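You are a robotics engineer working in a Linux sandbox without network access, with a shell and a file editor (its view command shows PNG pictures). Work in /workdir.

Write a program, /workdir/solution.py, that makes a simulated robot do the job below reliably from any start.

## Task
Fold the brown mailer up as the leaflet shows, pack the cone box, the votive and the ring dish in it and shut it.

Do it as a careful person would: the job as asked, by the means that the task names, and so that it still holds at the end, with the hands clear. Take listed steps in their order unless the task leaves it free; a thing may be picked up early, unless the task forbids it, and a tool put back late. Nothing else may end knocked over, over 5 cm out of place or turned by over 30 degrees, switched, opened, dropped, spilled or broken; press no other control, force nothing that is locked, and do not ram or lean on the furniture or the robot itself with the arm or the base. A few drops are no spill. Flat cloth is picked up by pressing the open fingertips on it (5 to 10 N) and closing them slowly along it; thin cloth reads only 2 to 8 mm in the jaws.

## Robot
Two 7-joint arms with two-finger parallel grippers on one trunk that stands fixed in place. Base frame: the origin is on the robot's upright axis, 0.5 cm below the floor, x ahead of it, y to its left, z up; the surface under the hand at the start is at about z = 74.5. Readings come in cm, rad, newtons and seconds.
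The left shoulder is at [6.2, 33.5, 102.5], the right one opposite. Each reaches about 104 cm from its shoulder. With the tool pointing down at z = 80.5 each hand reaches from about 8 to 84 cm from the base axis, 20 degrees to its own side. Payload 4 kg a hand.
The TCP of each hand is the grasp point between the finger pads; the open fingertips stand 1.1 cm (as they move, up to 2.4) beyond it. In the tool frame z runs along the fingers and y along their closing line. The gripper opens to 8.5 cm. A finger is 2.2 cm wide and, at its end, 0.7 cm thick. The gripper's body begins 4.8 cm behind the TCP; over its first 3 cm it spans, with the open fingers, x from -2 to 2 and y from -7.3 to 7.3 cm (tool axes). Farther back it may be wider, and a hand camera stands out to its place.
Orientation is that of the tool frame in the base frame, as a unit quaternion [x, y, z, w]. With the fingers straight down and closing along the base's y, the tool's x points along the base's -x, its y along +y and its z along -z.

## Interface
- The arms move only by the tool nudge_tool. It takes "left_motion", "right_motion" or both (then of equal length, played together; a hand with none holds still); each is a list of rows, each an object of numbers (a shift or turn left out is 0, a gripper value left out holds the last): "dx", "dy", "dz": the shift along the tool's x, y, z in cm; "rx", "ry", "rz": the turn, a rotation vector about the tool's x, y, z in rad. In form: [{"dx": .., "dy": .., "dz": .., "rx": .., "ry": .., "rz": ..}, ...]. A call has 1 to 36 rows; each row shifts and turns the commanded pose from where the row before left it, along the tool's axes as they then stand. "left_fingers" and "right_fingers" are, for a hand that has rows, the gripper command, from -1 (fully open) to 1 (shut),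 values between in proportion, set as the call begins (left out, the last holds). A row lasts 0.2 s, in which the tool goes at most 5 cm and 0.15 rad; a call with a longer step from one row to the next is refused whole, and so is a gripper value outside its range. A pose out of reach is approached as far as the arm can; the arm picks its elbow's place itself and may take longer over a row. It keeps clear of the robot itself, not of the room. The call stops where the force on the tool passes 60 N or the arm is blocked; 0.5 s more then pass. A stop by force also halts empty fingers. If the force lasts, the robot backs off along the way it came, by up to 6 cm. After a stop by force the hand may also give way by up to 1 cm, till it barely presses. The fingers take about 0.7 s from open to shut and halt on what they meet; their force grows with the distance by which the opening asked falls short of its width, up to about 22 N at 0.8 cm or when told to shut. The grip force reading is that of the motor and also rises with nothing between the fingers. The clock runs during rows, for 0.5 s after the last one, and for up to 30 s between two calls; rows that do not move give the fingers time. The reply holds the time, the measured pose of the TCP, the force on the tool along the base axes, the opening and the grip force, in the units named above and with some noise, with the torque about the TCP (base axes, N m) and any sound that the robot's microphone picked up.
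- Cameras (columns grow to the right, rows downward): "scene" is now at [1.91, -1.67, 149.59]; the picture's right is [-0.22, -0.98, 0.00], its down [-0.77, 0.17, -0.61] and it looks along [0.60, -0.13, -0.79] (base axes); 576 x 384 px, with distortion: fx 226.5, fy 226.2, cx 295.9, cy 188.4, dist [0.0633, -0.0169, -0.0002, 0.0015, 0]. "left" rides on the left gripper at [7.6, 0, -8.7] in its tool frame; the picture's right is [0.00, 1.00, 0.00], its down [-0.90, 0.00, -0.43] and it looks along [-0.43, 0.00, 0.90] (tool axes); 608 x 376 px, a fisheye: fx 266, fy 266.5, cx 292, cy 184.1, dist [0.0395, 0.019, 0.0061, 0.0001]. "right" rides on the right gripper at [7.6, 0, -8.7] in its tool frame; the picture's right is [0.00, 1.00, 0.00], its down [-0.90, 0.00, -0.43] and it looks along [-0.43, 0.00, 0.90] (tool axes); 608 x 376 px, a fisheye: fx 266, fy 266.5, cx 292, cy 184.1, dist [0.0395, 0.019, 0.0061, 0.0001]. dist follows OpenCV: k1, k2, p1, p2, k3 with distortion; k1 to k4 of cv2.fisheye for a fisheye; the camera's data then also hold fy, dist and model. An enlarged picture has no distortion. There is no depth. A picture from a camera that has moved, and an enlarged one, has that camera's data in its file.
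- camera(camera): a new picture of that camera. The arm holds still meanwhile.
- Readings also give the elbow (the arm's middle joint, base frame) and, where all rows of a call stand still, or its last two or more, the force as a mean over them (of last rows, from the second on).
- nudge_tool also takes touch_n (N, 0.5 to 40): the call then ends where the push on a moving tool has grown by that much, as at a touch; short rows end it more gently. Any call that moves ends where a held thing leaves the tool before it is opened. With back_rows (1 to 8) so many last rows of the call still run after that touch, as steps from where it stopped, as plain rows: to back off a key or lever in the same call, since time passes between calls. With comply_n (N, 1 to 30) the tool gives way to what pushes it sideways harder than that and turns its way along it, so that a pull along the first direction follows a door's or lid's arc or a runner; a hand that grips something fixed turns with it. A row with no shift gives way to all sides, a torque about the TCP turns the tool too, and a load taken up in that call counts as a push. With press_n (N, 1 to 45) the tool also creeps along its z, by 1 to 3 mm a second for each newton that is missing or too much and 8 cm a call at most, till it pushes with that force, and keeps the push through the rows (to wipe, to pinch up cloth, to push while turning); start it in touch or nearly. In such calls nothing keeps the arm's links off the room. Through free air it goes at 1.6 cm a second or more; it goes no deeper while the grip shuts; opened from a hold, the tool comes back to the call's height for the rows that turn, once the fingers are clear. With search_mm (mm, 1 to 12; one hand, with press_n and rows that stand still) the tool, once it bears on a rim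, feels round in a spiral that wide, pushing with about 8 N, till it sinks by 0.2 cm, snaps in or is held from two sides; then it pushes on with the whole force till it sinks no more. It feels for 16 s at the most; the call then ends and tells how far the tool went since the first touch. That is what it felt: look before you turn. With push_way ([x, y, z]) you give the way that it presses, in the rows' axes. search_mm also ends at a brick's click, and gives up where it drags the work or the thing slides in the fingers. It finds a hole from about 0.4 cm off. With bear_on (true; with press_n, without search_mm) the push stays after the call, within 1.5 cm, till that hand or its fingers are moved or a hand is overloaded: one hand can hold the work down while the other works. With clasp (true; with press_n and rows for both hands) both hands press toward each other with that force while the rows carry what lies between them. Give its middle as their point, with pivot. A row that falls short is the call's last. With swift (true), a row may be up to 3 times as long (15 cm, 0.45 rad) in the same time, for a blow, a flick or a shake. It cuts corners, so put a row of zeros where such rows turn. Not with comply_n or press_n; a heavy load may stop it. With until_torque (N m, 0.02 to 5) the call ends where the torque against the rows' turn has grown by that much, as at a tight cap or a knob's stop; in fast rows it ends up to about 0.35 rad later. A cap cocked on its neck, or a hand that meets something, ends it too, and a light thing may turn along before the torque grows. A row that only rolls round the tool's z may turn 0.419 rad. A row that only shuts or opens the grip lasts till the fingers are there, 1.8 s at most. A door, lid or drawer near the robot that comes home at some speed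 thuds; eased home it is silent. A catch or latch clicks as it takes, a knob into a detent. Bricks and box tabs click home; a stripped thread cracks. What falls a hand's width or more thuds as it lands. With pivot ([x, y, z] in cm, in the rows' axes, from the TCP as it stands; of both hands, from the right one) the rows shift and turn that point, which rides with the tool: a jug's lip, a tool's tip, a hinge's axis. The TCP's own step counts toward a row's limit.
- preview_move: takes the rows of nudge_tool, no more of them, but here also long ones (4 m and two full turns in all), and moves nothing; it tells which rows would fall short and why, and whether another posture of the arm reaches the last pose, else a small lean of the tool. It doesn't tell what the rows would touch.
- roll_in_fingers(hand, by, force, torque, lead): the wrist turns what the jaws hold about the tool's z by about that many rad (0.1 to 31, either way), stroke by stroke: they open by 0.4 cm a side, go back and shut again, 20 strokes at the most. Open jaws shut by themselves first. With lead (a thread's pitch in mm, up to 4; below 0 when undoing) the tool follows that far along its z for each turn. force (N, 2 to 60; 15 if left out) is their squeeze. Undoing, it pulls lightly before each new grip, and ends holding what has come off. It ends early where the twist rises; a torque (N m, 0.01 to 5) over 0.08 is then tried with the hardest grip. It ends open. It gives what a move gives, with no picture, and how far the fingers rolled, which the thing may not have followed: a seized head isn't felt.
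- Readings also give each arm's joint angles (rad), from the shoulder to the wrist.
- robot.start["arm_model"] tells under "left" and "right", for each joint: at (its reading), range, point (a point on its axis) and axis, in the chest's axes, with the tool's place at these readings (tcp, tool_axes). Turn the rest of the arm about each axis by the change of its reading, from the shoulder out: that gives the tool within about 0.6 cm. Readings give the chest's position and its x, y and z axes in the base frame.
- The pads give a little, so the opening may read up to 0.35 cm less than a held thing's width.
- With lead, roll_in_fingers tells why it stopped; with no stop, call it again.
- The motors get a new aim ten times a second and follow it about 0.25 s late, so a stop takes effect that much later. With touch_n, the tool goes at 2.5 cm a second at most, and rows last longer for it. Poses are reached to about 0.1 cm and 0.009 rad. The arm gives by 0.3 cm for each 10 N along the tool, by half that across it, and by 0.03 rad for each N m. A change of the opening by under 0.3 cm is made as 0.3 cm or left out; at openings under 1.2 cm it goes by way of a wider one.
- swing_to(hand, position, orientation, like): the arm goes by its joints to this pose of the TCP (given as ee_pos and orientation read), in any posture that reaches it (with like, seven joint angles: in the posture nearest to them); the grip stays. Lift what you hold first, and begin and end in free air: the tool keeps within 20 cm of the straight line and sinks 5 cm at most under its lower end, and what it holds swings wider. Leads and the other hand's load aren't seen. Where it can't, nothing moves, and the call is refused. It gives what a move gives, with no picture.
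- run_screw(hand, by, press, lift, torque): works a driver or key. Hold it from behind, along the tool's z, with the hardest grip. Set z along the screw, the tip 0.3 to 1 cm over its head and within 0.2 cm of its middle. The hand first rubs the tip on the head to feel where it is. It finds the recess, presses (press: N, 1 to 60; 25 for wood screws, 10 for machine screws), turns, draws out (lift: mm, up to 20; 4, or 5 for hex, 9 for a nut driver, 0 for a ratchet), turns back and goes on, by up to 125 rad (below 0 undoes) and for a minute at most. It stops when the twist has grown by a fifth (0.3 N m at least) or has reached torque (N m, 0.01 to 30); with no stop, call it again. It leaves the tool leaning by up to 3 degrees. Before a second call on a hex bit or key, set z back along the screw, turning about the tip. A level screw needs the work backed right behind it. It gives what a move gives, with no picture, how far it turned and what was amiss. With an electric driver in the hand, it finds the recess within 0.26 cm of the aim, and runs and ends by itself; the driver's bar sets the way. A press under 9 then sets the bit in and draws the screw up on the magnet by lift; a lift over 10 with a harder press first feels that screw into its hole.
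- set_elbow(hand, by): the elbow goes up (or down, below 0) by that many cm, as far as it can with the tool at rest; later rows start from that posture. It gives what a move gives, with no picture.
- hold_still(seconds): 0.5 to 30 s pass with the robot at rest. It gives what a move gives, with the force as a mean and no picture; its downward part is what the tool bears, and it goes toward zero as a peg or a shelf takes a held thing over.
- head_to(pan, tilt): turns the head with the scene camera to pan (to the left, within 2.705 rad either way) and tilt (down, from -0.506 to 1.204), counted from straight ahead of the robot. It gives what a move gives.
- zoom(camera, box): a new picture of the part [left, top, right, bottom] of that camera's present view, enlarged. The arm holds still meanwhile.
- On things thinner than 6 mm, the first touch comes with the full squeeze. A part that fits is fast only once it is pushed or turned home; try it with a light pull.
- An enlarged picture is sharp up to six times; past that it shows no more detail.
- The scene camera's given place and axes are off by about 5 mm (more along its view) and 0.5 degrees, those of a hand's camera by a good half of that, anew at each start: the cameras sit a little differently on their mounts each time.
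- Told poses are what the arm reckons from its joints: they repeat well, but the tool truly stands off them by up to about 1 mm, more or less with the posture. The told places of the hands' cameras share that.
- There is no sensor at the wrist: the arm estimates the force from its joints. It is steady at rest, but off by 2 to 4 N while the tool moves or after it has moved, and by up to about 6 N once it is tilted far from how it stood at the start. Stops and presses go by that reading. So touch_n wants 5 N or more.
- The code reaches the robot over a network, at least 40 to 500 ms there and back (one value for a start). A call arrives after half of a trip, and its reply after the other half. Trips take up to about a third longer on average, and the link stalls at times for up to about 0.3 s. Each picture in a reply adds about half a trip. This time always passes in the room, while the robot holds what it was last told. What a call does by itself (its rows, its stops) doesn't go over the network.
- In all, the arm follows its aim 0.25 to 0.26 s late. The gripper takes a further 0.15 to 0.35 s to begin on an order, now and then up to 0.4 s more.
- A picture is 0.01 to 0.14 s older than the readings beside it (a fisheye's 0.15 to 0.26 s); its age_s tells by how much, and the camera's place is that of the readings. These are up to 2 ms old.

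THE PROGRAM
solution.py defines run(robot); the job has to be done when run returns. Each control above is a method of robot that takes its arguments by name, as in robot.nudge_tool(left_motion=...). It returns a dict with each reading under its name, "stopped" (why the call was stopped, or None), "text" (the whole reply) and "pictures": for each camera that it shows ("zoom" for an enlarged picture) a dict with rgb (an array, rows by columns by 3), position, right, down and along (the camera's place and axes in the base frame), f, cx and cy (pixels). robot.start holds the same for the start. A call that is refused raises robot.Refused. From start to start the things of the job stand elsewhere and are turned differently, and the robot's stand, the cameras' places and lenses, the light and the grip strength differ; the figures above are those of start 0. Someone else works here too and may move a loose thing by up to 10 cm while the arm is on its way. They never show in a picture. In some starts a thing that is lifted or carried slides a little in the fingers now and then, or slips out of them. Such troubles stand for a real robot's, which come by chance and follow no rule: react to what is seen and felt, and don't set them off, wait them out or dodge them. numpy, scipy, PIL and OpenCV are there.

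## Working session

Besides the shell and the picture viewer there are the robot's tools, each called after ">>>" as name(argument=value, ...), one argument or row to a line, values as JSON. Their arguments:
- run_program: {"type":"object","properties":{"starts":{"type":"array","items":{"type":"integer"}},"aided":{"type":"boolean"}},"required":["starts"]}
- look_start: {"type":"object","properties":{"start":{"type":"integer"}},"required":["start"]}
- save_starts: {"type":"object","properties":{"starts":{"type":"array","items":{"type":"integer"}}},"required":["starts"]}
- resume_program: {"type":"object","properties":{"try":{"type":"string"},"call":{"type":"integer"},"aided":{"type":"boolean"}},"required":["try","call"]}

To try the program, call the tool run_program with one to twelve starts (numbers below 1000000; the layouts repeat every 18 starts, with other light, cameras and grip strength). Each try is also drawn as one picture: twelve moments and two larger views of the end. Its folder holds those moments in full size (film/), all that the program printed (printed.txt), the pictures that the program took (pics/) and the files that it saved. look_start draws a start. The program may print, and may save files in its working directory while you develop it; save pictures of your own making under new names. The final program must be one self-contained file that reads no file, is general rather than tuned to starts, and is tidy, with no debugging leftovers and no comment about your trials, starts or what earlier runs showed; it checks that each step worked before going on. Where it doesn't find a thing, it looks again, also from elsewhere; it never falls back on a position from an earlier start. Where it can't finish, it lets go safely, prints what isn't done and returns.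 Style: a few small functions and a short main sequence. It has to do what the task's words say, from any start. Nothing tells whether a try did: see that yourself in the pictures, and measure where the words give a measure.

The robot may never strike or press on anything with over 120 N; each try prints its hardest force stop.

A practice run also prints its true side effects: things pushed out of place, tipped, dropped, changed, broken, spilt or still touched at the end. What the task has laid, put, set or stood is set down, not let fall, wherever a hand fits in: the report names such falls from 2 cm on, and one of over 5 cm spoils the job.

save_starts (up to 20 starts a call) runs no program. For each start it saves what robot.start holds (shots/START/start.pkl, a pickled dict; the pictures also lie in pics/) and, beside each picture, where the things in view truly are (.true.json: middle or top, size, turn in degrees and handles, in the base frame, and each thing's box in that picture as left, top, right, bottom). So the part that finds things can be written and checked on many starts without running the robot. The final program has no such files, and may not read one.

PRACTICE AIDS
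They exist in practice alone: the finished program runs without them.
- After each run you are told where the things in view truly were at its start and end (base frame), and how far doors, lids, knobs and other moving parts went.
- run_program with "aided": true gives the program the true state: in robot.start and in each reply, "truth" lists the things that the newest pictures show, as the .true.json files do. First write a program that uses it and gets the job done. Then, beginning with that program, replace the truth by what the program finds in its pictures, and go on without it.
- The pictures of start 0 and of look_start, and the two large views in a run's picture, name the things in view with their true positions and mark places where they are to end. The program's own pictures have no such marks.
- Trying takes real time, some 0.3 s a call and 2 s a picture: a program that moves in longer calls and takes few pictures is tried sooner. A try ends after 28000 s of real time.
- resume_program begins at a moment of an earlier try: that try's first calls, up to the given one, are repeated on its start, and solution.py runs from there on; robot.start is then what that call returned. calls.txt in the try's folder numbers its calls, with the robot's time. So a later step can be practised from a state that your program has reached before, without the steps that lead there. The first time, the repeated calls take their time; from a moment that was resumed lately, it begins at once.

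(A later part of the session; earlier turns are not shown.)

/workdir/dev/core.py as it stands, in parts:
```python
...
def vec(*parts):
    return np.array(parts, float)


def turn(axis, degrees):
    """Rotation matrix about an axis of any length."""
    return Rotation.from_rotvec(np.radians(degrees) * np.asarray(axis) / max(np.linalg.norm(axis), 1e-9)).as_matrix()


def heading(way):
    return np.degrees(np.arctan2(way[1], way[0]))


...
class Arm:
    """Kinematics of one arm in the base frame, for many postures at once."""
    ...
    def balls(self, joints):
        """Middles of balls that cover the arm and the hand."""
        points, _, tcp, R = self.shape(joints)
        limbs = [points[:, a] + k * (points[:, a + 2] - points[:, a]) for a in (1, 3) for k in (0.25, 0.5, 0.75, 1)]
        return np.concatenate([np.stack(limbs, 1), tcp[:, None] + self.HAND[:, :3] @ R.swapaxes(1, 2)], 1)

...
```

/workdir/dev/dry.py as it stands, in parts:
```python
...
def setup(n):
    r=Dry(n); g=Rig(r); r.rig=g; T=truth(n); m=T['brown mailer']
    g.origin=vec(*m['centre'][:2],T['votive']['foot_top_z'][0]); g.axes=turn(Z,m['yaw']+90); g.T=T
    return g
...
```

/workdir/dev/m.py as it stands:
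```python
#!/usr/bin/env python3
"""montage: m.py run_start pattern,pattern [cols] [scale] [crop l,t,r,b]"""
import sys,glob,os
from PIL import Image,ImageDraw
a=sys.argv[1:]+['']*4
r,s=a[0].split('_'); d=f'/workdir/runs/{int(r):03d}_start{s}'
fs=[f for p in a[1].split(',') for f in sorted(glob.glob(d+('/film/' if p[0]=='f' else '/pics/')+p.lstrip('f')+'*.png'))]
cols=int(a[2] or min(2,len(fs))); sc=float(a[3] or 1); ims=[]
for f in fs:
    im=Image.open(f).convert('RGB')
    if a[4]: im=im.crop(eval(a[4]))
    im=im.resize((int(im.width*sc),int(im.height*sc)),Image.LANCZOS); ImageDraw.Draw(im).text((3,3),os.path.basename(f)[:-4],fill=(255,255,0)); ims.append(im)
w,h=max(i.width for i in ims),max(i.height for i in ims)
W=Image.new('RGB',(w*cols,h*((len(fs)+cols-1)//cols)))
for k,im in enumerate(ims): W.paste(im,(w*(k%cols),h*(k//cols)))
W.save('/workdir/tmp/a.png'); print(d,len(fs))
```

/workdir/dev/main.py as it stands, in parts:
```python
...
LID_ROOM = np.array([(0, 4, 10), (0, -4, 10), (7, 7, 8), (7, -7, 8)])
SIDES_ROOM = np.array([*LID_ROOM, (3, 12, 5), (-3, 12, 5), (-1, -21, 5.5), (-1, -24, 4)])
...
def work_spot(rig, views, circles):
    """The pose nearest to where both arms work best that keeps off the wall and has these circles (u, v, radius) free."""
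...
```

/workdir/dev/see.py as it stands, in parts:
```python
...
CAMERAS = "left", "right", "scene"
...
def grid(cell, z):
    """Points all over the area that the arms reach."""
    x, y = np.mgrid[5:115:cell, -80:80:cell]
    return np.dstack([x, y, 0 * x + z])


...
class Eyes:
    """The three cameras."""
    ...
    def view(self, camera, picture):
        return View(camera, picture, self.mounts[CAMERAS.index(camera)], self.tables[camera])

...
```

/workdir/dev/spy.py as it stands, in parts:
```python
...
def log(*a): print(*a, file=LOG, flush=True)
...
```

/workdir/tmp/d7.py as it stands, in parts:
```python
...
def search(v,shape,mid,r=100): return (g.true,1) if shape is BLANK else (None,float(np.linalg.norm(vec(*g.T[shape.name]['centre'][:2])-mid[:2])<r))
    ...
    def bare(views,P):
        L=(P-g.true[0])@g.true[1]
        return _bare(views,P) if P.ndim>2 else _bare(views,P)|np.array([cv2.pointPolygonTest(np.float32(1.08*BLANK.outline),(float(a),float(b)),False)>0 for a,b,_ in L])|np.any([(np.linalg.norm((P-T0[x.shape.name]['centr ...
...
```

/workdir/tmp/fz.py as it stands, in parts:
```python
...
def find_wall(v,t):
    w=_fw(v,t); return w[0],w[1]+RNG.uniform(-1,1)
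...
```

```bash
cd /workdir; python3 dev/m.py 92_200 229_,235_,241_,247_ 4 1 150,0,520,200; python3 - <<'E'
import glob,re
for f in sorted(glob.glob('/workdir/runs/09[13]*/log.txt')+glob.glob('/workdir/runs/08[67]*/log.txt')):
    o=[];bw=0
    for l in open(f):
        m=re.match(r'\d+ raise_back_wall  r\[(.*?),.*?,(.*?)\]w0\...\/(\d+) F\[.*?,.*?,(.*?)\]',l)
        if m:
            b=re.search(r'bw=(\d+)',l); bw=b[1] if b else bw; g=m[3]; o.append(f'{m[2]}/{m[4]}/{bw}')
    k=next((i for i,x in enumerate(o) if int(x.split('/')[2])>=91),len(o))
    print(f[14:-8],g,*o[max(0,k-3):k+4],'..',o[-1] if o else '')
E
```

```text
/workdir/runs/092_start200 4
086_start101 31 3.1/16/84 2.7/16/88 2.8/1/88 .. 2.8/1/88
086_start107 28 3.8/12/80 3.4/12/84 3.1/12/89 2.7/14/92 2.7/1/92 .. 2.7/1/92
086_start46 36 4.9/27/70 4.4/25/76 3.7/21/84 3.0/21/91 2.9/23/92 2.9/29/92 2.9/32/92 .. 2.9/1/92
086_start48 16 3.7/10/80 3.4/11/83 3.1/10/87 2.7/11/92 2.8/2/91 .. 2.8/2/91
086_start72 22 3.1/12/84 2.7/13/88 2.8/1/88 .. 2.8/1/88
086_start80 19 3.2/12/86 2.9/12/90 2.9/2/90 .. 2.9/2/90
086_start85 38 3.3/25/85 2.7/22/90 2.7/0/90 .. 2.7/0/90
086_start86 22 3.2/8/86 2.8/9/90 2.8/2/90 .. 2.8/2/90
086_start88 26 3.0/13/86 2.6/14/90 2.6/2/90 .. 2.6/2/90
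086_start91 36 3.0/15/86 2.8/18/89 2.8/5/89 .. 2.8/5/89
086_start94 34 3.2/16/84 2.9/15/88 2.9/3/88 .. 2.9/3/88
086_start97 23 3.9/9/79 3.4/10/84 3.0/10/88 2.7/12/92 2.7/0/91 .. 2.7/0/91
087_start107 28 3.9/12/80 3.5/12/84 3.2/14/88 2.8/14/92 2.8/23/92 2.8/34/92 2.7/40/92 .. 3.2/-1/88
087_start110 38 3.5/14/82 3.1/13/86 2.8/13/90 2.5/17/92 2.5/28/92 2.5/31/92 2.5/39/92 .. 2.9/-1/88
087_start114 17 3.3/10/83 2.9/10/87 2.6/10/90 2.4/16/92 2.4/23/92 2.2/26/92 2.6/-1/88 .. 2.6/-1/88
087_start117 32 3.8/10/79 3.5/11/83 3.1/10/87 2.7/10/91 2.6/15/92 2.6/24/92 2.6/33/92 .. 2.9/-2/88
087_start121 16 3.5/8/82 3.1/8/86 2.7/9/90 2.5/12/92 2.5/17/92 2.5/22/92 2.4/25/92 .. 2.4/-1/88
087_start123 33 3.8/15/78 3.4/15/82 3.0/15/87 2.5/15/91 2.4/19/92 2.4/24/92 2.4/31/92 .. 2.7/-1/88
087_start48 16 3.7/11/80 3.4/12/83 3.0/11/88 2.6/10/92 2.5/16/92 2.5/20/92 2.4/24/92 .. 2.6/1/89
087_start72 21 3.5/12/82 3.1/13/86 2.8/14/89 2.5/17/92 2.5/23/92 2.5/32/92 2.2/32/92 .. 2.7/1/88
087_start80 19 3.6/12/82 3.2/13/86 2.8/13/90 2.6/16/92 2.6/27/92 2.5/31/92 2.1/31/92 .. 2.4/1/88
087_start85 38 3.6/24/80 3.1/22/85 2.7/22/90 2.5/25/92 2.5/31/92 2.5/37/92 2.5/44/92 .. 2.9/0/88
087_start86 22 3.7/7/80 3.3/8/84 2.9/9/88 2.6/10/92 2.5/16/92 2.5/24/92 2.3/27/92 .. 2.7/-1/88
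087_start88 27 3.8/12/79 3.4/14/82 2.9/13/87 2.6/13/91 2.5/19/92 2.5/22/92 2.4/29/92 .. 2.5/-2/88
091_start110 38 3.6/12/81 3.2/12/85 2.8/11/89 2.5/12/92 2.5/21/92 2.5/28/92 2.5/38/92 .. 2.7/-2/89
091_start124 25 3.7/16/79 3.3/16/84 2.9/16/88 2.5/18/92 2.4/24/92 2.4/33/92 2.2/36/92 .. 2.6/-2/88
091_start125 28 3.7/11/81 3.3/12/85 2.9/10/89 2.6/11/92 2.6/19/92 2.6/28/92 2.5/33/92 .. 2.5/-1/88
091_start127 26 3.7/12/80 3.4/12/84 3.0/12/88 2.6/12/91 2.5/21/92 2.5/33/92 2.3/38/92 .. 2.0/-1/88
091_start129 27 3.8/14/79 3.4/14/83 3.0/14/88 2.7/14/91 2.5/19/92 2.5/25/92 2.5/31/92 .. 2.9/0/88
091_start130 21 3.6/10/80 3.3/9/84 2.9/8/88 2.6/9/92 2.5/14/92 2.5/25/92 2.3/26/92 .. 2.6/1/89
091_start131 34 3.6/15/81 3.2/15/85 2.8/14/89 2.5/15/92 2.5/22/92 2.5/29/92 2.5/36/92 .. 2.8/-0/88
091_start133 33 3.6/14/79 3.3/12/83 2.9/14/87 2.6/14/91 2.5/19/92 2.4/23/92 2.4/33/92 .. 2.8/-1/88
091_start136 32 3.9/15/78 3.6/15/82 3.2/15/86 2.8/14/91 2.7/21/92 2.7/27/92 2.7/39/92 .. 3.0/0/88
091_start137 40 3.5/16/80 3.1/16/85 2.7/15/88 2.4/15/92 2.4/22/92 2.4/28/92 2.4/34/92 .. 2.7/1/88
091_start80 19 3.6/13/81 3.3/13/85 2.9/12/89 2.6/13/92 2.6/22/92 2.5/31/92 2.2/32/92 .. 2.7/-0/88
091_start88 27 3.3/12/83 3.1/11/85 2.7/12/90 2.4/15/92 2.4/20/92 2.4/27/92 2.4/33/92 .. 2.7/-2/88
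093_start200 34 4.0/15/78 3.6/14/82 3.2/15/87 2.8/14/91 2.6/22/92 2.6/31/92 2.6/38/92 .. 3.0/-2/88
093_start204 16 3.6/7/80 3.2/6/84 2.8/7/88 2.5/6/92 2.4/16/92 2.4/23/92 2.0/22/92 .. 2.3/-2/88
093_start206 23 3.7/12/79 3.3/13/83 2.9/11/88 2.5/13/91 2.5/21/92 2.4/29/92 2.3/37/92 .. 2.6/1/88
093_start208 30 4.4/17/76 3.9/18/82 3.4/15/87 3.0/16/92 3.0/20/92 3.0/24/92 2.9/29/92 .. 3.4/-1/88
```

View /workdir/tmp/a.png

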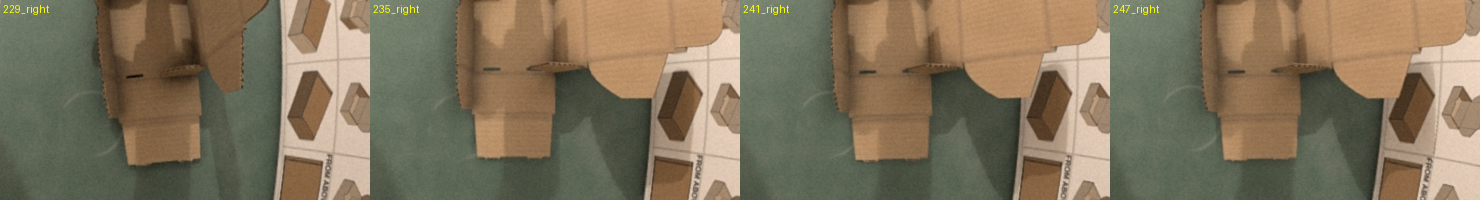

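```bash
cd /workdir && grep -nE "slide by|  box|search|close look|inside" runs/093_start206/log.txt | cut -c1-130; tail -14 runs/093_start206/log.txt | cut -c1-170; tail -8 runs/093_start206/joints.txt | cut -c1-170; grep "   room" runs/093_start206/log.txt | awk '{printf "%s ",$2}'; python3 - <<'E'
import glob
from PIL import Image
fs=sorted(glob.glob('/workdir/runs/093_start206/pics/*scene.png'))
W=Image.new('RGB',(576*3,384))
for k,f in enumerate([fs[1],fs[-1],sorted(glob.glob('/workdir/runs/093_start206/film/*.png'))[-1]]): W.paste(Image.open(f),(576*k,0))
W.save('/workdir/tmp/a.png')
E
```

```text
1:  search flat mailer [33.  -9.  74.5] 0.72
43:  search flat mailer [33.   -9.   73.39] 0.79
215:  slide by [19.82 -2.9   0.  ] 31.784995157515954
222:  slide by [ 4.22 -1.89  0.  ] 22.017627935986788
228:  slide by [ 0.63 -0.64  0.  ] 4.891527829285169
405:  box [-0.43  0.04  0.  ] 0.370092702249452 120
406:  search ring dish [ 44.6  -42.2   73.39] 0.87
413:  close look [  0.89 -27.77   0.  ] -38.27018912664951 42 planned [  1.07 -27.45   0.  ] -41.19185244069888
436:  box [-0.02 -0.04  0.  ] 0.1415027193262029 116
437:  inside ring dish 0.03
438:  search ring dish [ 42.8  -30.95  73.39] 0.98
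447:  close look [ -2.82 -16.95   0.  ] -1.012367581481582 17 planned [ -3.15 -16.67   0.  ] -2.4924503320250717
468:  box [ 0.11 -0.03  0.  ] 0.20523307061229443 120
469:  inside ring dish 0.48
470:  search votive [56.3   5.5  73.39] 0.96
478:  close look [ 4.03 21.76  0.  ] -7.585958850680754 19 planned [ 3.74 21.91  0.  ] -7.585958850680754
498:  box [-0.   -0.06  0.  ] 0.37171733814419583 113
499:  inside votive 0.48
500:  search cone box [ 63.95 -33.65  73.39] 0.85
506:  close look [ 17.79 -15.41   0.  ] -72.99601291133578 46 planned [ 17.94 -15.34   0.  ] -72.82490540668083
Trouble: the right hand was stopped: stopped in row 13 (right hand): the arm was blocked (upper arm on something outside); the commanded pose is now the measured one tria
479 let_go  l[0.1,21.9,29.0]w0.00/23 F[1,0,-2]
   ! the right upper arm leant on something, up to 13 N
480 let_go G l[0.2,22.0,29.0]w1.48/0 F[1,1,-1]
   ! the right upper arm leant on something, up to 12 N
481 withdraw T r[17.4,-19.4,0.9]w3.96/7 F[-0,-1,1] cone=17.3,-19.5,1.1t0
   ! the right upper arm leant on something, up to 50 N
482 let_go  r[17.4,-19.4,0.9]w3.96/8 F[-0,-1,1]
   ! the right upper arm leant on something, up to 18 N
483 let_go G r[17.5,-19.4,1.2]w5.51/0 F[1,-0,1]
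   ! the right upper arm leant on something, up to 18 N
484 let_go  r[17.6,-19.9,27.3]w5.51/0 F[-1,0,-1]
   ! the right upper arm leant on something, up to 24 N
END bw=89 fw=89 lbe=90 lfe=90 liw=91 llw=0 low=90 lwt=88 M=0.0,0.0,0.2y-1t0 rbe=90 riw=93 rwt=86 row=90 l=-1 rfe=90 rlw=-1 tf=0 ring=2.2,-4.2,1.6t8 cone=17.3,-19.5,1.1t0 
477 pick G l 0.28,0.53,-0.21,1.18,-0.10,1.39,1.32 e 26,28,139 r -0.21,1.11,-0.50,1.06,-2.67,-1.25,-0.14 e 43,-41,121
478 put  l 0.28,0.53,-0.21,1.18,-0.10,1.39,1.32 e 26,28,139 r -0.29,0.99,-0.53,1.06,-2.68,-1.39,0.00 e 39,-44,126
479 let_go  l 0.28,0.53,-0.21,1.18,-0.10,1.39,1.31 e 26,28,139 r -0.29,0.99,-0.53,1.06,-2.68,-1.39,0.00 e 39,-44,126
480 let_go G l 0.28,0.53,-0.21,1.17,-0.10,1.39,1.31 e 27,28,139 r -0.29,0.99,-0.53,1.06,-2.68,-1.39,0.00 e 39,-44,126
481 withdraw T l 0.28,0.53,-0.21,1.17,-0.10,1.39,1.31 e 27,28,139 r -0.28,1.09,-0.51,1.11,-2.62,-1.23,-0.04 e 42,-44,122
482 let_go  l 0.28,0.53,-0.21,1.17,-0.10,1.39,1.31 e 27,28,139 r -0.28,1.09,-0.51,1.11,-2.62,-1.23,-0.04 e 42,-44,122
483 let_go G l 0.28,0.53,-0.21,1.17,-0.10,1.39,1.31 e 27,28,139 r -0.28,1.09,-0.51,1.11,-2.62,-1.23,-0.04 e 42,-44,122
484 let_go  l 0.28,0.53,-0.21,1.17,-0.10,1.39,1.31 e 27,28,139 r -0.24,0.88,-0.59,0.67,-2.68,-1.84,0.08 e 37,-41,130
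16.2 3.2 14.8 16.2 3.5 4.1 4.5 1.3 0.8 1.0 5.3 2.4 6.6 14.7 3.3 8.9 2.5 7.7 4.1 1.7 5.2 3.8 3.4 4.2 4.2 1.2 0.6 0.6 -1.0 2.3 1.4 4.4 -0.9 1.0 -0.8 16.0 1.1 3.8 -0.7 4.7 5.6 -0.8 0.6 
```

View /workdir/tmp/a.png

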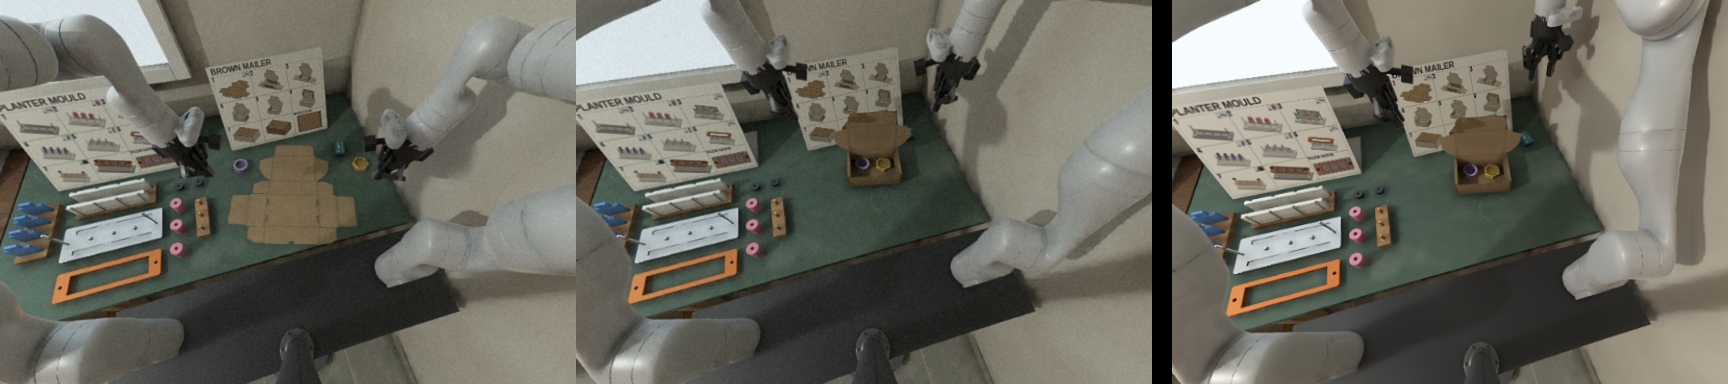

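```bash
cd /workdir && sed -n '213,250p' runs/093_start206/log.txt | grep -v "park\|room" | cut -c1-150; sed -n '500,520p' runs/093_start206/log.txt | cut -c1-120 | grep -v "pick G"; sed -n '462,477p' runs/093_start206/joints.txt >/dev/null; grep -E "^46[0-9] " runs/093_start206/joints.txt | awk '{print $1,$2,$(NF-2),$NF}'; grep -h "slide by" runs/09[13]*/log.txt | awk '{printf "%d ", $NF}'; cat tmp/d7.py; cat dev/dry2.py
```

```text
  slide by [19.82 -2.9   0.  ] 31.784995157515954
199 slide  l[17.2,5.9,0.7]w0.29/24 F[0,-0,0] bw=88 fw=78 lbe=121 l=-1 M=15.5,-1.5,0.2y9t1 ring=19.8,-26.4,0.9t0
200 slide P l[2.5,8.7,0.6]w0.29/24 F[-8,10,28] M=-2.8,3.2,0.2y-23t0
  slide by [ 4.22 -1.89  0.  ] 22.017627935986788
206 slide  l[4.5,6.2,0.7]w0.32/24 F[-0,2,6] lbe=125 M=3.8,-1.2,0.2y16t0 ring=0.7,-26.5,0.9t0 cone=17.8,-16.2,1.1t0
207 slide P l[3.2,7.2,0.6]w0.32/24 F[-6,12,29] M=-0.2,0.8,0.2y-6t0
  slide by [ 0.63 -0.64  0.  ] 4.891527829285169
212 slide  l[2.5,8.4,0.7]w0.29/24 F[3,-3,8] lbe=113 rlw=-1 M=-1.8,1.5,0.2y-15t1 ring=-11.0,-23.3,0.9t0
213 slide P l[2.5,8.4,0.6]w0.32/24 F[-3,5,30] bw=89 M=-1.8,1.5,0.2y-15t0
218 slide  l[2.2,8.7,0.7]w0.29/24 F[-3,-1,6] bw=88 lbe=104 M=-1.0,0.8,0.2y-6t0
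219 slide P l[2.3,8.7,0.6]w0.29/24 F[-10,4,29] bw=89 M=-0.8,0.8,0.2y-6t0
224 fold_front_ear S r[-1.5,-15.2,28.4]w0.00/23 F[-1,-0,1] M=-0.2,0.0,0.2y0t0
225 fold_front_ear S r[-5.8,-13.3,27.8]w0.00/23 F[-1,0,0]
226 fold_front_ear S r[-10.5,-11.6,27.0]w0.00/23 F[-1,-0,1]
227 fold_front_ear  r[-10.7,-11.7,2.1]w0.00/24 F[-1,1,1]
228 fold_front_ear  r[-2.3,-7.3,1.9]w0.00/24 F[0,-1,1] rfe=130
229 fold_front_ear  r[-3.3,-5.9,1.8]w0.00/24 F[-1,1,1] fw=74 rfe=149
   ! the right forearm leant on something, up to 21 N
230 fold_front_ear W l[2.0,8.2,0.6]w0.32/24 F[-8,1,28] r[-3.3,-5.9,1.9]w0.00/23 F[-1,1,1] rfe=150
231 fold_front_ear  r[-3.2,-12.6,2.0]w0.00/24 F[-1,1,-0] rfe=87
232 fold_front_ear  r[-3.3,-12.6,27.0]w0.00/23 F[-1,-0,1]
  search cone box [ 63.95 -33.65  73.39] 0.85
   room 0.6 1 [-0.41  0.22 -0.57  1.72 -2.85 -1.3   1.15] 
460 pick S r[-3.0,-21.8,28.3]w8.53/0 F[-2,1,0]
461 pick  r[-3.0,-21.8,10.5]w8.53/0 F[-1,-0,-0]
462 pick  r[18.1,-15.3,10.5]w8.53/0 F[-1,-0,1]
  close look [ 17.79 -15.41   0.  ] -72.99601291133578 46 planned [ 17.94 -15.34   0.  ] -72.82490540668083
464 pick  r[18.0,-15.2,4.6]w8.53/0 F[-0,1,2]
465 pick T r[18.0,-15.3,2.1]w8.53/0 F[-1,0,0]
460 pick -0.41,0.23,-0.58,1.72,-2.84,-1.31,1.15 14,-37,143
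461 pick -0.28,0.49,-0.46,2.04,-2.60,-0.79,0.86 25,-39,140
462 pick -0.20,1.01,-0.51,0.98,-2.71,-1.42,-0.11 40,-41,125
464 pick -0.21,1.07,-0.50,1.05,-2.68,-1.29,-0.14 42,-41,123
465 pick -0.21,1.11,-0.50,1.06,-2.67,-1.25,-0.14 43,-41,121
466 pick -0.21,1.11,-0.50,1.06,-2.67,-1.25,-0.14 43,-41,121
467 pick -0.21,1.11,-0.50,1.06,-2.67,-1.25,-0.14 43,-41,121
468 pick -0.21,1.11,-0.50,1.06,-2.67,-1.25,-0.14 43,-41,121
469 pick -0.21,1.11,-0.50,1.06,-2.67,-1.25,-0.14 43,-41,121
12 -6 0 0 -20 -5 -5 -7 34 -8 0 0 43 -8 0 2 -5 -4 -4 -5 22 -6 0 18 -11 0 0 11 -7 -1 0 31 -7 0 0 -16 -2 -2 -2 16 3 3 8 -20 -7 -1 0 12 -6 -1 0 31 22 4 exec(open('/workdir/dev/dry2.py').read()); THR=0.15
def search(v,shape,mid,r=100): return (g.true,1) if shape is BLANK else (None,float(np.linalg.norm(vec(*g.T[shape.name]['centre'][:2])-mid[:2])<r))
def find(g,e,shape,views):
    if shape is BLANK: return g.true[0].copy(),g.true[1]
    t=g.T[shape.name]; return vec(*t['centre'][:2],g.origin[2]),turn(Z,t['yaw']+90*(shape is CONE_BOX))
Eyes.look=lambda s,*c: s.first
Eyes.fit=lambda s,v,sh,pose,**k:(pose,99)
def job(g,e):
    v=survey(g,e); a,b=(work_spot(g,v,c) for c in (SIDES_ROOM,LID_ROOM)); log('spot',(a[0],round(heading(a[1][:,0])))); fold_flat(g,e); fold_sides(g,e,a); pack(g,e); fold_lid(g,e,b); tip_lid(g,'left'); shut_lid(g,'left')
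def fold(rig,eyes,step,hand,*a): step(rig,hand)
_put,_pick=put,pick
def pick(g,e,shape,plan): g.cur=shape; return _pick(g,e,shape,plan)
def put(g,plan):
    _put(g,plan); P,Q=plan.path[-1]; Q=Q@plan.grasp[1].T; P=P-Q@plan.grasp[0]; p,Rr=g.to_base((P,Q)); g.T[g.cur.name]=dict(centre=p,yaw=heading(Rr[:,0])-90*(g.cur is CONE_BOX))
    if len(plan.path)==6: R.append(f'[{g.cur.name[:4]} {plan.hand[0]} {plan.pose[0][:2].round()} y{heading(plan.pose[1][:,0]):.0f} l{np.degrees(np.arccos(-plan.grasp[1][2,2])):.0f}'+(f' STAGE {P[:2].round()}]' if len(plan.path)==6 else ']'))
def log(*a):
    if a[0]=='spot': R.append(f'S{a[1][0][:2]}{a[1][1]}')
_bare=bare; _plans=plans; LAST=[]
def plans(*a): LAST[:]=a; return _plans(*a)
def cause(self,hand,path):
    route, room = self.route(hand, path); arm=self.arms[hand]; q=route[-1:]; W=[(v if not isinstance(v,tuple) else v[0],'S'+k,v) for j in route for k,v in parts(self,hand,j[None]).items()]
    for i,pose in enumerate(in_steps([self.to_base(p) for p in [self.above(path[0]), *path, self.above(path[-1])]],4.0)):
        q,m=arm.solve(pose,q,2); W+=[(v if not isinstance(v,tuple) else v[0],k+str(i),v) for k,v in parts(self,hand,q).items()]+([(-99+i,'miss'+str(i),0)] if m[0]>0.05 else [])
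    w=min(W,key=lambda w:w[0]); return f"{room:.0f}{w[1]}"+(f"b{w[2][1]:.0f}" if isinstance(w[2],tuple) else '')
for n in map(int,sys.argv[1:]):
    g=setup(n); g.true=g.origin.copy(),g.axes.copy(); T0=dict(g.T); R.clear(); t=time.time()
    def bare(views,P):
        L=(P-g.true[0])@g.true[1]
        return _bare(views,P) if P.ndim>2 else _bare(views,P)|np.array([cv2.pointPolygonTest(np.float32(1.08*BLANK.outline),(float(a),float(b)),False)>0 for a,b,_ in L])|np.any([(np.linalg.norm((P-T0[x.shape.name]['centre'])[:,:2],axis=1)<4.6)&(g.T[x.shape.name] is not T0[x.shape.name]) for x in GOODS],0)
    try: job(g,Eyes(g.robot))
    except Trouble as x: 
        P=list(_plans(*LAST)); R.append(f'FAIL {x} {LAST[1][:2].round()} y{LAST[2]:.0f} spots {len(LAST[3])} plans {len(P)}: '+' '.join(f"{p.hand[0]}{len(p.path)}:{cause(g,p.hand,p.path[3:0:-1]+p.path)}" for p in P[:10]))
    print(n,g.true[0][:2].round(),'>',g.origin[:2].round(),round(heading(g.axes[:,0])),*R,'worst %.1f %s'%(g.robot.worst,g.robot.why) if g.robot.worst<0 else '',flush=True)
exec(open('/workdir/dev/dry.py').read())
import traceback
R=[]; THR=1.5; ROOMS=[]
def reach(self, hand, gap, *path):
    self.rise(hand); self.grip(hand, gap)
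    full=[self.above(path[0]), *path, self.above(path[-1])]
    route, room = self.route(hand, path); st=traceback.extract_stack(); name=st[-2].name if st[-2].name!='pry' else st[-3].name
    ROOMS.append((room,name.replace('fold_','')+'.'+hand[0]))
    if room<THR:
        arm=self.arms[hand]; q=route[-1:]; W=[(v if not isinstance(v,tuple) else v[0],'S'+k,v) for j in route for k,v in parts(self,hand,j[None]).items()]
        for pose in in_steps([self.to_base(p) for p in full],4.0):
            q,m=arm.solve(pose,q,2); W+=[(v if not isinstance(v,tuple) else v[0],k,v) for k,v in parts(self,hand,q).items()]+([(-20,'miss',float(m[0].round(2)))] if m[0]>0.05 else [])
        R.append(f"{ROOMS[-1][1]} {room:.1f} {min(W,key=lambda w:w[0])[1:]};".replace('.0,',',').replace("'",''))
    for joints, position, axes in zip(route, *self.arms[hand].shape(route)[2:]):
        self.take(self.robot.swing_to(hand=hand, position=position.tolist(), like=joints.tolist(), orientation=Rotation.from_matrix(axes).as_quat().tolist()))
        self.aim[hand] = self.reading(hand)
    self.move(hand, path[0])
Rig.reach=reach
```

```bash
cd /workdir && sed -n 1,200p dev/dry.py | cut -c1-220 | grep -n "def \|class " ; cat > tmp/w3.py <<'E'
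exec(open('/workdir/dev/dry.py').read())
from PIL import Image
def load(f):
    p=json.load(open(f[:-4]+'.json')); p['rgb']=np.array(Image.open(f).convert('RGB')); return p
def wall_of(d,z):
    class R: start={'pictures':{c:load(f'{d}/pics/000_{c}.png') for c in CAMERAS}}
    e=Eyes(R); F=sorted(glob.glob(d+'/pics/*.png'))[:8]
    V=[e.view(f[:-4].split('_')[-1],load(f)) for f in F]
    return find_wall(V,z),V
E
python3 - <<'E'
exec(open('/workdir/tmp/w3.py').read())
g=setup(8); g.wall,V=wall_of('runs/093_start206',73.39); print(g.wall, heading(g.wall[0])-90)
for q in ([-0.41,0.23,-0.58,1.72,-2.84,-1.31,1.15],[-0.28,0.49,-0.46,2.04,-2.60,-0.79,0.86],[-0.20,1.01,-0.51,0.98,-2.71,-1.42,-0.11],[-0.21,1.11,-0.50,1.06,-2.67,-1.25,-0.14],[-0.29,0.99,-0.53,1.06,-2.68,-1.39,0.00],[-0.24,0.88,-0.59,0.67,-2.68,-1.84,0.08]):
    b=g.arms['right'].balls(np.array([q]))[0]; print(b[3].round(), (b@g.wall[0]-g.wall[1]-Arm.RADII-Arm.CORNERS)[:9].round(1))
P=grid(0.5,73.39); m=bare(V,P); Image.fromarray(np.uint8(m[::-1,::-1]*255)).resize((960,660),0).save('tmp/a.png')
E
grep -E "^(228|229|230) " runs/093_start206/joints.txt
```

```text
6:def log(*a): pass
7:def truth(n):
13:class Dry:
14:    class Refused(Exception): pass
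15:    def __init__(s,n):
18:    def put(s,h,p,R,q):
20:    def nudge_tool(s,**k):
37:    def swing_to(s,hand,position,orientation,like):
39:    def hold_still(s,seconds): s.st['stopped']=None; return dict(s.st)
40:def parts(g,hand,joints):
49:def explain(g,hand,path):
56:def setup(n):
60:def explain_rows(g,hand,path):
68:def reach(self,hand,gap,*path):
74:def from_run(g,run,call=None):
(array([0., 1., 0.]), np.float64(-50.0)) 0.0
[ 14. -37. 144.] [ 9.1  7.1  5.2  3.2  6.4  9.  10.6 12.3 13.7]
[ 25. -39. 140.] [ 8.6  6.2  3.9  1.5  5.1  8.1 10.2 12.3 13.7]
[ 41. -41. 125.] [ 8.2  5.4  2.6 -0.2  3.3  6.2  8.1 10.  12.8]
[ 43. -41. 121.] [ 8.   5.   2.  -0.9  2.6  5.7  7.8  9.9 12.7]
[ 39. -44. 126.] [ 7.5  3.9  0.4 -3.1 -0.   2.6  4.2  5.8  8.5]
[ 37. -41. 130.] [ 8.   5.1  2.1 -0.8  1.7  3.8  4.8  5.8  8.5]
228 fold_front_ear  l 0.83,0.92,0.03,1.41,0.24,0.67,2.10 e 29,9,128 r -2.46,-0.96,-2.06,1.95,-1.18,1.20,-2.34 e 32,-10,126
229 fold_front_ear  l 0.83,0.92,0.03,1.41,0.24,0.67,2.10 e 29,9,128 r -2.44,-0.98,-2.10,1.87,-1.09,1.23,-2.48 e 32,-9,126
230 fold_front_ear W l 0.83,0.92,0.03,1.41,0.24,0.67,2.10 e 29,9,128 r -2.44,-0.98,-2.10,1.87,-1.09,1.23,-2.48 e 32,-9,126
```

View /workdir/tmp/a.png

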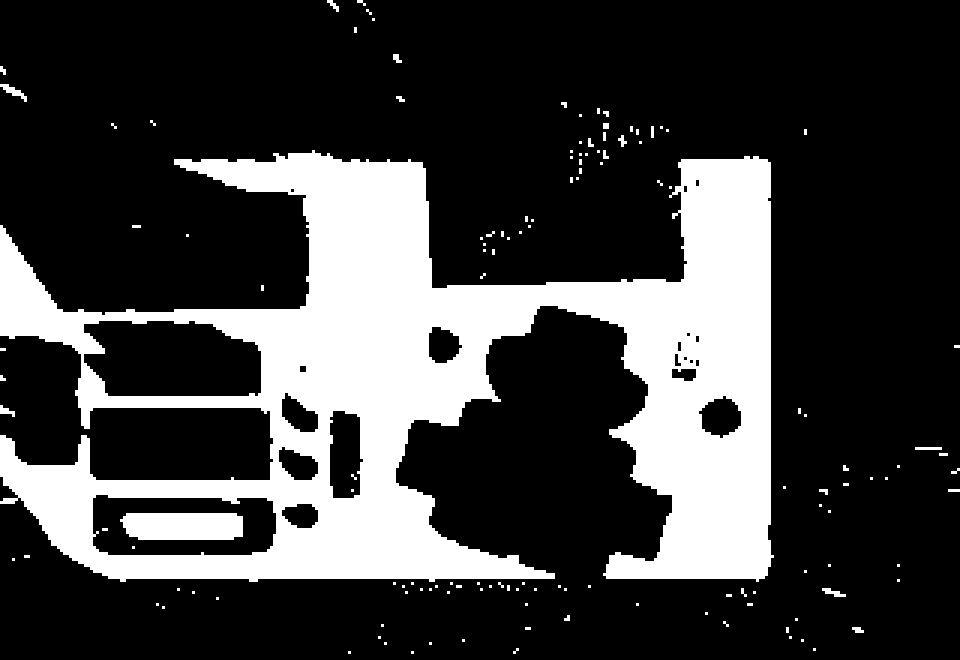

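>>> save_starts(
  starts=[200,204,206,208,26,44,62,80,98,116,134,18,19,20,21,22,23,24,25,27],
)

```text
shots/200: start.pkl, pics/000_scene.true.json, pics/000_right.true.json, pics/000_left.true.json
shots/204: start.pkl, pics/000_scene.true.json, pics/000_right.true.json, pics/000_left.true.json
shots/206: start.pkl, pics/000_scene.true.json, pics/000_right.true.json, pics/000_left.true.json
shots/208: start.pkl, pics/000_scene.true.json, pics/000_right.true.json, pics/000_left.true.json
shots/26: start.pkl, pics/000_scene.true.json, pics/000_right.true.json, pics/000_left.true.json
shots/44: start.pkl, pics/000_scene.true.json, pics/000_right.true.json, pics/000_left.true.json
shots/62: start.pkl, pics/000_scene.true.json, pics/000_right.true.json, pics/000_left.true.json
shots/80: start.pkl, pics/000_scene.true.json, pics/000_right.true.json, pics/000_left.true.json
shots/98: start.pkl, pics/000_scene.true.json, pics/000_right.true.json, pics/000_left.true.json
shots/116: start.pkl, pics/000_scene.true.json, pics/000_right.true.json, pics/000_left.true.json
shots/134: start.pkl, pics/000_scene.true.json, pics/000_right.true.json, pics/000_left.true.json
shots/18: start.pkl, pics/000_scene.true.json, pics/000_right.true.json, pics/000_left.true.json
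shots/19: start.pkl, pics/000_scene.true.json, pics/000_right.true.json, pics/000_left.true.json
shots/20: start.pkl, pics/000_scene.true.json, pics/000_right.true.json, pics/000_left.true.json
shots/21: start.pkl, pics/000_scene.true.json, pics/000_right.true.json, pics/000_left.true.json
shots/22: start.pkl, pics/000_scene.true.json, pics/000_right.true.json, pics/000_left.true.json
shots/23: start.pkl, pics/000_scene.true.json, pics/000_right.true.json, pics/000_left.true.json
shots/24: start.pkl, pics/000_scene.true.json, pics/000_right.true.json, pics/000_left.true.json
shots/25: start.pkl, pics/000_scene.true.json, pics/000_right.true.json, pics/000_left.true.json
shots/27: start.pkl, pics/000_scene.true.json, pics/000_right.true.json, pics/000_left.true.json
```

```bash
cd /workdir; sed -n '7,17p;56,59p' dev/dry.py | cut -c1-250
```

```text
def truth(n):
    T={}
    for f in glob.glob(f'/workdir/shots/{n}/pics/*.true.json'):
        d=json.load(open(f)); d=d if isinstance(d,list) else d.get('things',d)
        for t in d: T[t['name']]=t
    return T
class Dry:
    class Refused(Exception): pass
    def __init__(s,n):
        s.start=pickle.load(open(f'/workdir/shots/{n}/start.pkl','rb')); s.st={k:v for k,v in s.start.items()}
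        s.arms={h:Arm(s.start['arm_model'][h],vec(*s.start['chest position'])) for h in SIDE}; s.st['text']='click'; s.st['stopped']=None; s.rig=None; s.worst=99
def setup(n):
    r=Dry(n); g=Rig(r); r.rig=g; T=truth(n); m=T['brown mailer']
    g.origin=vec(*m['centre'][:2],T['votive']['foot_top_z'][0]); g.axes=turn(Z,m['yaw']+90); g.T=T
    return g
```

>>> save_starts(
  starts=[28,29,30,31,32,33,34,35,36,37,38,39,40,41,42,43,45,46,47,48],
)

```text
shots/28: start.pkl, pics/000_scene.true.json, pics/000_right.true.json, pics/000_left.true.json
shots/29: start.pkl, pics/000_scene.true.json, pics/000_right.true.json, pics/000_left.true.json
shots/30: start.pkl, pics/000_scene.true.json, pics/000_right.true.json, pics/000_left.true.json
shots/31: start.pkl, pics/000_scene.true.json, pics/000_right.true.json, pics/000_left.true.json
shots/32: start.pkl, pics/000_scene.true.json, pics/000_right.true.json, pics/000_left.true.json
shots/33: start.pkl, pics/000_scene.true.json, pics/000_right.true.json, pics/000_left.true.json
shots/34: start.pkl, pics/000_scene.true.json, pics/000_right.true.json, pics/000_left.true.json
shots/35: start.pkl, pics/000_scene.true.json, pics/000_right.true.json, pics/000_left.true.json
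shots/36: start.pkl, pics/000_scene.true.json, pics/000_right.true.json, pics/000_left.true.json
shots/37: start.pkl, pics/000_scene.true.json, pics/000_right.true.json, pics/000_left.true.json
shots/38: start.pkl, pics/000_scene.true.json, pics/000_right.true.json, pics/000_left.true.json
shots/39: start.pkl, pics/000_scene.true.json, pics/000_right.true.json, pics/000_left.true.json
shots/40: start.pkl, pics/000_scene.true.json, pics/000_right.true.json, pics/000_left.true.json
shots/41: start.pkl, pics/000_scene.true.json, pics/000_right.true.json, pics/000_left.true.json
shots/42: start.pkl, pics/000_scene.true.json, pics/000_right.true.json, pics/000_left.true.json
shots/43: start.pkl, pics/000_scene.true.json, pics/000_right.true.json, pics/000_left.true.json
shots/45: start.pkl, pics/000_scene.true.json, pics/000_right.true.json, pics/000_left.true.json
shots/46: start.pkl, pics/000_scene.true.json, pics/000_right.true.json, pics/000_left.true.json
shots/47: start.pkl, pics/000_scene.true.json, pics/000_right.true.json, pics/000_left.true.json
shots/48: start.pkl, pics/000_scene.true.json, pics/000_right.true.json, pics/000_left.true.json
```

>>> save_starts(
  starts=[49,50,51,52,53,54,55,56,57,58,59,60,61,63,64,65,66,67,68,69],
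)

```text
shots/49: start.pkl, pics/000_scene.true.json, pics/000_right.true.json, pics/000_left.true.json
shots/50: start.pkl, pics/000_scene.true.json, pics/000_right.true.json, pics/000_left.true.json
shots/51: start.pkl, pics/000_scene.true.json, pics/000_right.true.json, pics/000_left.true.json
shots/52: start.pkl, pics/000_scene.true.json, pics/000_right.true.json, pics/000_left.true.json
shots/53: start.pkl, pics/000_scene.true.json, pics/000_right.true.json, pics/000_left.true.json
shots/54: start.pkl, pics/000_scene.true.json, pics/000_right.true.json, pics/000_left.true.json
shots/55: start.pkl, pics/000_scene.true.json, pics/000_right.true.json, pics/000_left.true.json
shots/56: start.pkl, pics/000_scene.true.json, pics/000_right.true.json, pics/000_left.true.json
shots/57: start.pkl, pics/000_scene.true.json, pics/000_right.true.json, pics/000_left.true.json
shots/58: start.pkl, pics/000_scene.true.json, pics/000_right.true.json, pics/000_left.true.json
shots/59: start.pkl, pics/000_scene.true.json, pics/000_right.true.json, pics/000_left.true.json
shots/60: start.pkl, pics/000_scene.true.json, pics/000_right.true.json, pics/000_left.true.json
shots/61: start.pkl, pics/000_scene.true.json, pics/000_right.true.json, pics/000_left.true.json
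shots/63: start.pkl, pics/000_scene.true.json, pics/000_right.true.json, pics/000_left.true.json
shots/64: start.pkl, pics/000_scene.true.json, pics/000_right.true.json, pics/000_left.true.json
shots/65: start.pkl, pics/000_scene.true.json, pics/000_right.true.json, pics/000_left.true.json
shots/66: start.pkl, pics/000_scene.true.json, pics/000_right.true.json, pics/000_left.true.json
shots/67: start.pkl, pics/000_scene.true.json, pics/000_right.true.json, pics/000_left.true.json
shots/68: start.pkl, pics/000_scene.true.json, pics/000_right.true.json, pics/000_left.true.json
shots/69: start.pkl, pics/000_scene.true.json, pics/000_right.true.json, pics/000_left.true.json
```

```bash
cd /workdir && cat > tmp/s1.py <<'E'
exec(open('/workdir/dev/dry.py').read())
import os
N=sorted(map(int,os.listdir('/workdir/shots')),key=lambda n:(n%18,n))
for n in N[int(sys.argv[1])::2]:
    try: g=setup(n)
    except KeyError as x: print(n%18,n,'no truth',x); continue
    e=Eyes(g.robot); g.wall=find_wall(e.first,g.origin[2])
    a,b=(work_spot(g,e.first,c) for c in (SIDES_ROOM,LID_ROOM))
    S=vec(53,-4,0),turn(Z,5)
    f=lambda p:','.join('%d'%round(x) for x in p)
    G=[(k[:1],(vec(*g.T[k]['centre'])-S[0])@S[1]) for k in ('votive','ring dish','cone box') if k in g.T]
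    near=[k+f(p[:2]) for k,p in G if (np.linalg.norm(SIDES_ROOM[:,:2]-p[:2],axis=1)<SIDES_ROOM[:,2]+2.7).any()]
    print(n%18,n,'at',f([*g.origin[:2],heading(g.axes[:,0])]),'S',f([*a[0][:2],heading(a[1][:,0])]),'L',f([*b[0][:2],heading(b[1][:,0])]),'w%d'%(S[0]@g.wall[0]-g.wall[1]),*near,flush=True)
E
export OMP_NUM_THREADS=1; python3 tmp/s1.py 0 > tmp/o0 2>&1 & python3 tmp/s1.py 1 > tmp/o1 2>&1; wait; cat tmp/o0 tmp/o1 | sort -n -k1,1 -k2,2
```

```text
0 0 at 47,-16,4 S 53,-8,5 L 53,-5,5 w47 v1,15
0 18 at 47,-16,4 S 53,-9,5 L 53,-6,5 w48 v1,15
0 36 at 47,-16,4 S 54,-8,5 L 53,-6,5 w48 v1,15
0 54 at 47,-16,4 S 53,-8,5 L 53,-5,5 w48 v1,15
1 1 at 36,-20,-38 S 47,-9,5 L 47,-9,5 w56 v9,-5
1 19 at 36,-20,-38 S 48,-9,5 L 48,-9,5 w55 v9,-5
1 37 at 36,-20,-38 S 49,-9,5 L 49,-9,5 w56 v9,-5
1 55 at 36,-20,-38 S 48,-10,5 L 48,-10,5 w55 v9,-5
2 2 at 40,-21,-7 S 53,-6,5 L 53,-6,5 w51 v16,12
2 20 at 40,-21,-7 S 53,-5,5 L 53,-5,5 w51 v16,12
2 38 at 40,-21,-7 S 53,-4,5 L 53,-4,5 w51 v16,12
2 56 at 40,-21,-7 S 53,-4,5 L 53,-4,5 w51 v16,12
2 200 at 40,-21,-7 S 53,-4,5 L 53,-4,5 w51 v16,12
3 3 at 48,-6,13 S 53,-4,5 L 53,-4,5 w41
3 21 at 48,-6,13 S 53,-4,5 L 53,-4,5 w41
3 39 at 48,-6,13 S 53,-4,5 L 53,-4,5 w40
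3 57 at 48,-6,13 S 53,-4,5 L 53,-4,5 w42
4 4 at 46,-16,-17 S 53,-9,5 L 53,-8,5 w57
4 22 at 46,-16,-17 S 53,-9,5 L 53,-9,5 w56
4 40 at 46,-16,-17 S 53,-9,5 L 53,-8,5 w57
4 58 at 46,-16,-17 S 53,-10,5 L 53,-8,5 w57
5 5 at 45,-10,-13 S 53,-4,5 L 53,-4,5 w47
5 23 at 45,-10,-13 S 53,-4,5 L 53,-4,5 w46
5 41 at 40,-15,-13 S 53,-3,5 L 53,-3,5 w51 v16,2
5 59 at 45,-10,-13 S 53,-4,5 L 53,-4,5 w46
6 6 at 40,-19,2 S 51,-13,10 L 53,-13,5 w47 v4,9
6 24 at 40,-19,2 S 48,-12,0 L 54,-12,5 w46 v4,9
6 42 at 40,-19,2 S 48,-12,0 L 54,-12,5 w47 v4,9
6 60 at 40,-19,2 S 49,-12,0 L 54,-12,5 w47 v4,9
6 204 at 40,-19,2 S 48,-12,0 L 54,-12,5 w46 v4,9
7 7 at 47,-19,-5 S 53,-4,5 L 53,-4,5 w50
7 25 at 47,-19,-5 S 53,-4,5 L 53,-4,5 w50
7 43 at 47,-19,-5 S 53,-4,5 L 53,-4,5 w49
7 61 at 47,-19,-5 S 53,-4,5 L 53,-4,5 w49
8 8 at 33,-9,-16 S 49,-11,0 L 52,-13,5 w45 v4,9
8 26 at 33,-9,-16 S 49,-12,0 L 52,-13,5 w46 v4,9
8 44 at 33,-9,-16 S 49,-11,0 L 52,-13,5 w45 v4,9
8 62 at 33,-9,-16 S 49,-11,0 L 52,-12,5 w46 v4,9
8 80 at 33,-9,-16 S 53,-18,5 L 53,-12,5 w46 v4,9
8 98 at 33,-9,-16 S 49,-11,0 L 51,-13,5 w46 v4,9
8 116 at 33,-9,-16 S 46,-10,-5 L 51,-13,5 w45 v4,9
8 134 at 33,-9,-16 S 48,-10,0 L 52,-12,5 w45 v4,9
8 206 at 33,-9,-16 S 48,-10,0 L 52,-12,5 w45 v4,9
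9 9 at 43,-7,-32 S 53,-6,5 L 53,-6,5 w43 v15,11
9 27 at 43,-7,-32 S 53,-4,5 L 53,-4,5 w43 v15,11
9 45 at 43,-7,-32 S 53,-5,5 L 53,-5,5 w43 v15,11
9 63 at 43,-7,-32 S 53,-6,5 L 53,-6,5 w43 v15,11
10 10 at 55,20,19 S 56,12,15 L 56,10,5 w19
10 28 at 55,20,19 S 56,11,15 L 56,10,5 w20
10 46 at 55,20,19 S 55,12,15 L 55,10,5 w20
10 64 at 55,20,19 S 56,12,15 L 56,10,5 w20
10 208 at 55,20,19 S 56,12,15 L 56,10,5 w19
11 11 at 43,-7,23 S 53,-4,5 L 53,-4,5 w36
11 29 at 43,-7,23 S 53,-4,5 L 53,-4,5 w35
11 47 at 43,-7,23 S 53,-4,5 L 53,-4,5 w35
11 65 at 43,-7,23 S 53,-4,5 L 53,-4,5 w36
12 12 at 56,2,17 S 53,-1,5 L 53,-4,5 w35 r1,-28
12 30 at 56,2,17 S 53,-2,5 L 53,-4,5 w35 r1,-28
12 48 at 56,2,17 S 53,-1,5 L 53,-4,5 w35 r1,-28
12 66 at 56,2,17 S 53,-2,5 L 53,-4,5 w36 r1,-28
13 13 at 56,2,-7 S 53,-4,5 L 53,-4,5 w34
13 31 at 56,2,-7 S 53,-4,5 L 53,-4,5 w34
13 49 at 56,2,-7 S 53,-4,5 L 53,-4,5 w33
13 67 at 56,2,-7 S 53,-4,5 L 53,-4,5 w34
14 14 at 51,-19,-35 S 53,-4,5 L 53,-4,5 w50
14 32 at 51,-19,-35 S 53,-4,5 L 53,-4,5 w50
14 50 at 51,-19,-35 S 53,-4,5 L 53,-4,5 w51
14 68 at 51,-19,-35 S 53,-4,5 L 53,-4,5 w50
15 15 at 52,-12,16 S 53,-4,5 L 53,-4,5 w45
15 33 at 52,-12,16 S 53,-4,5 L 53,-4,5 w46
15 51 at 52,-12,16 S 53,-4,5 L 53,-4,5 w45
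15 69 at 52,-12,16 S 53,-4,5 L 53,-4,5 w46
16 16 at 38,-25,28 S 53,-16,5 L 54,-13,5 w56 v-2,7
16 34 at 38,-25,28 S 53,-16,5 L 54,-13,5 w55 v-2,7
16 52 at 38,-25,28 S 53,-16,5 L 54,-13,5 w55 v-2,7
17 17 at 44,-16,-29 S 53,-4,5 L 53,-4,5 w53
17 35 at 44,-16,-29 S 53,-5,5 L 53,-4,5 w52
17 53 at 44,-16,-29 S 53,-5,5 L 53,-4,5 w52
```

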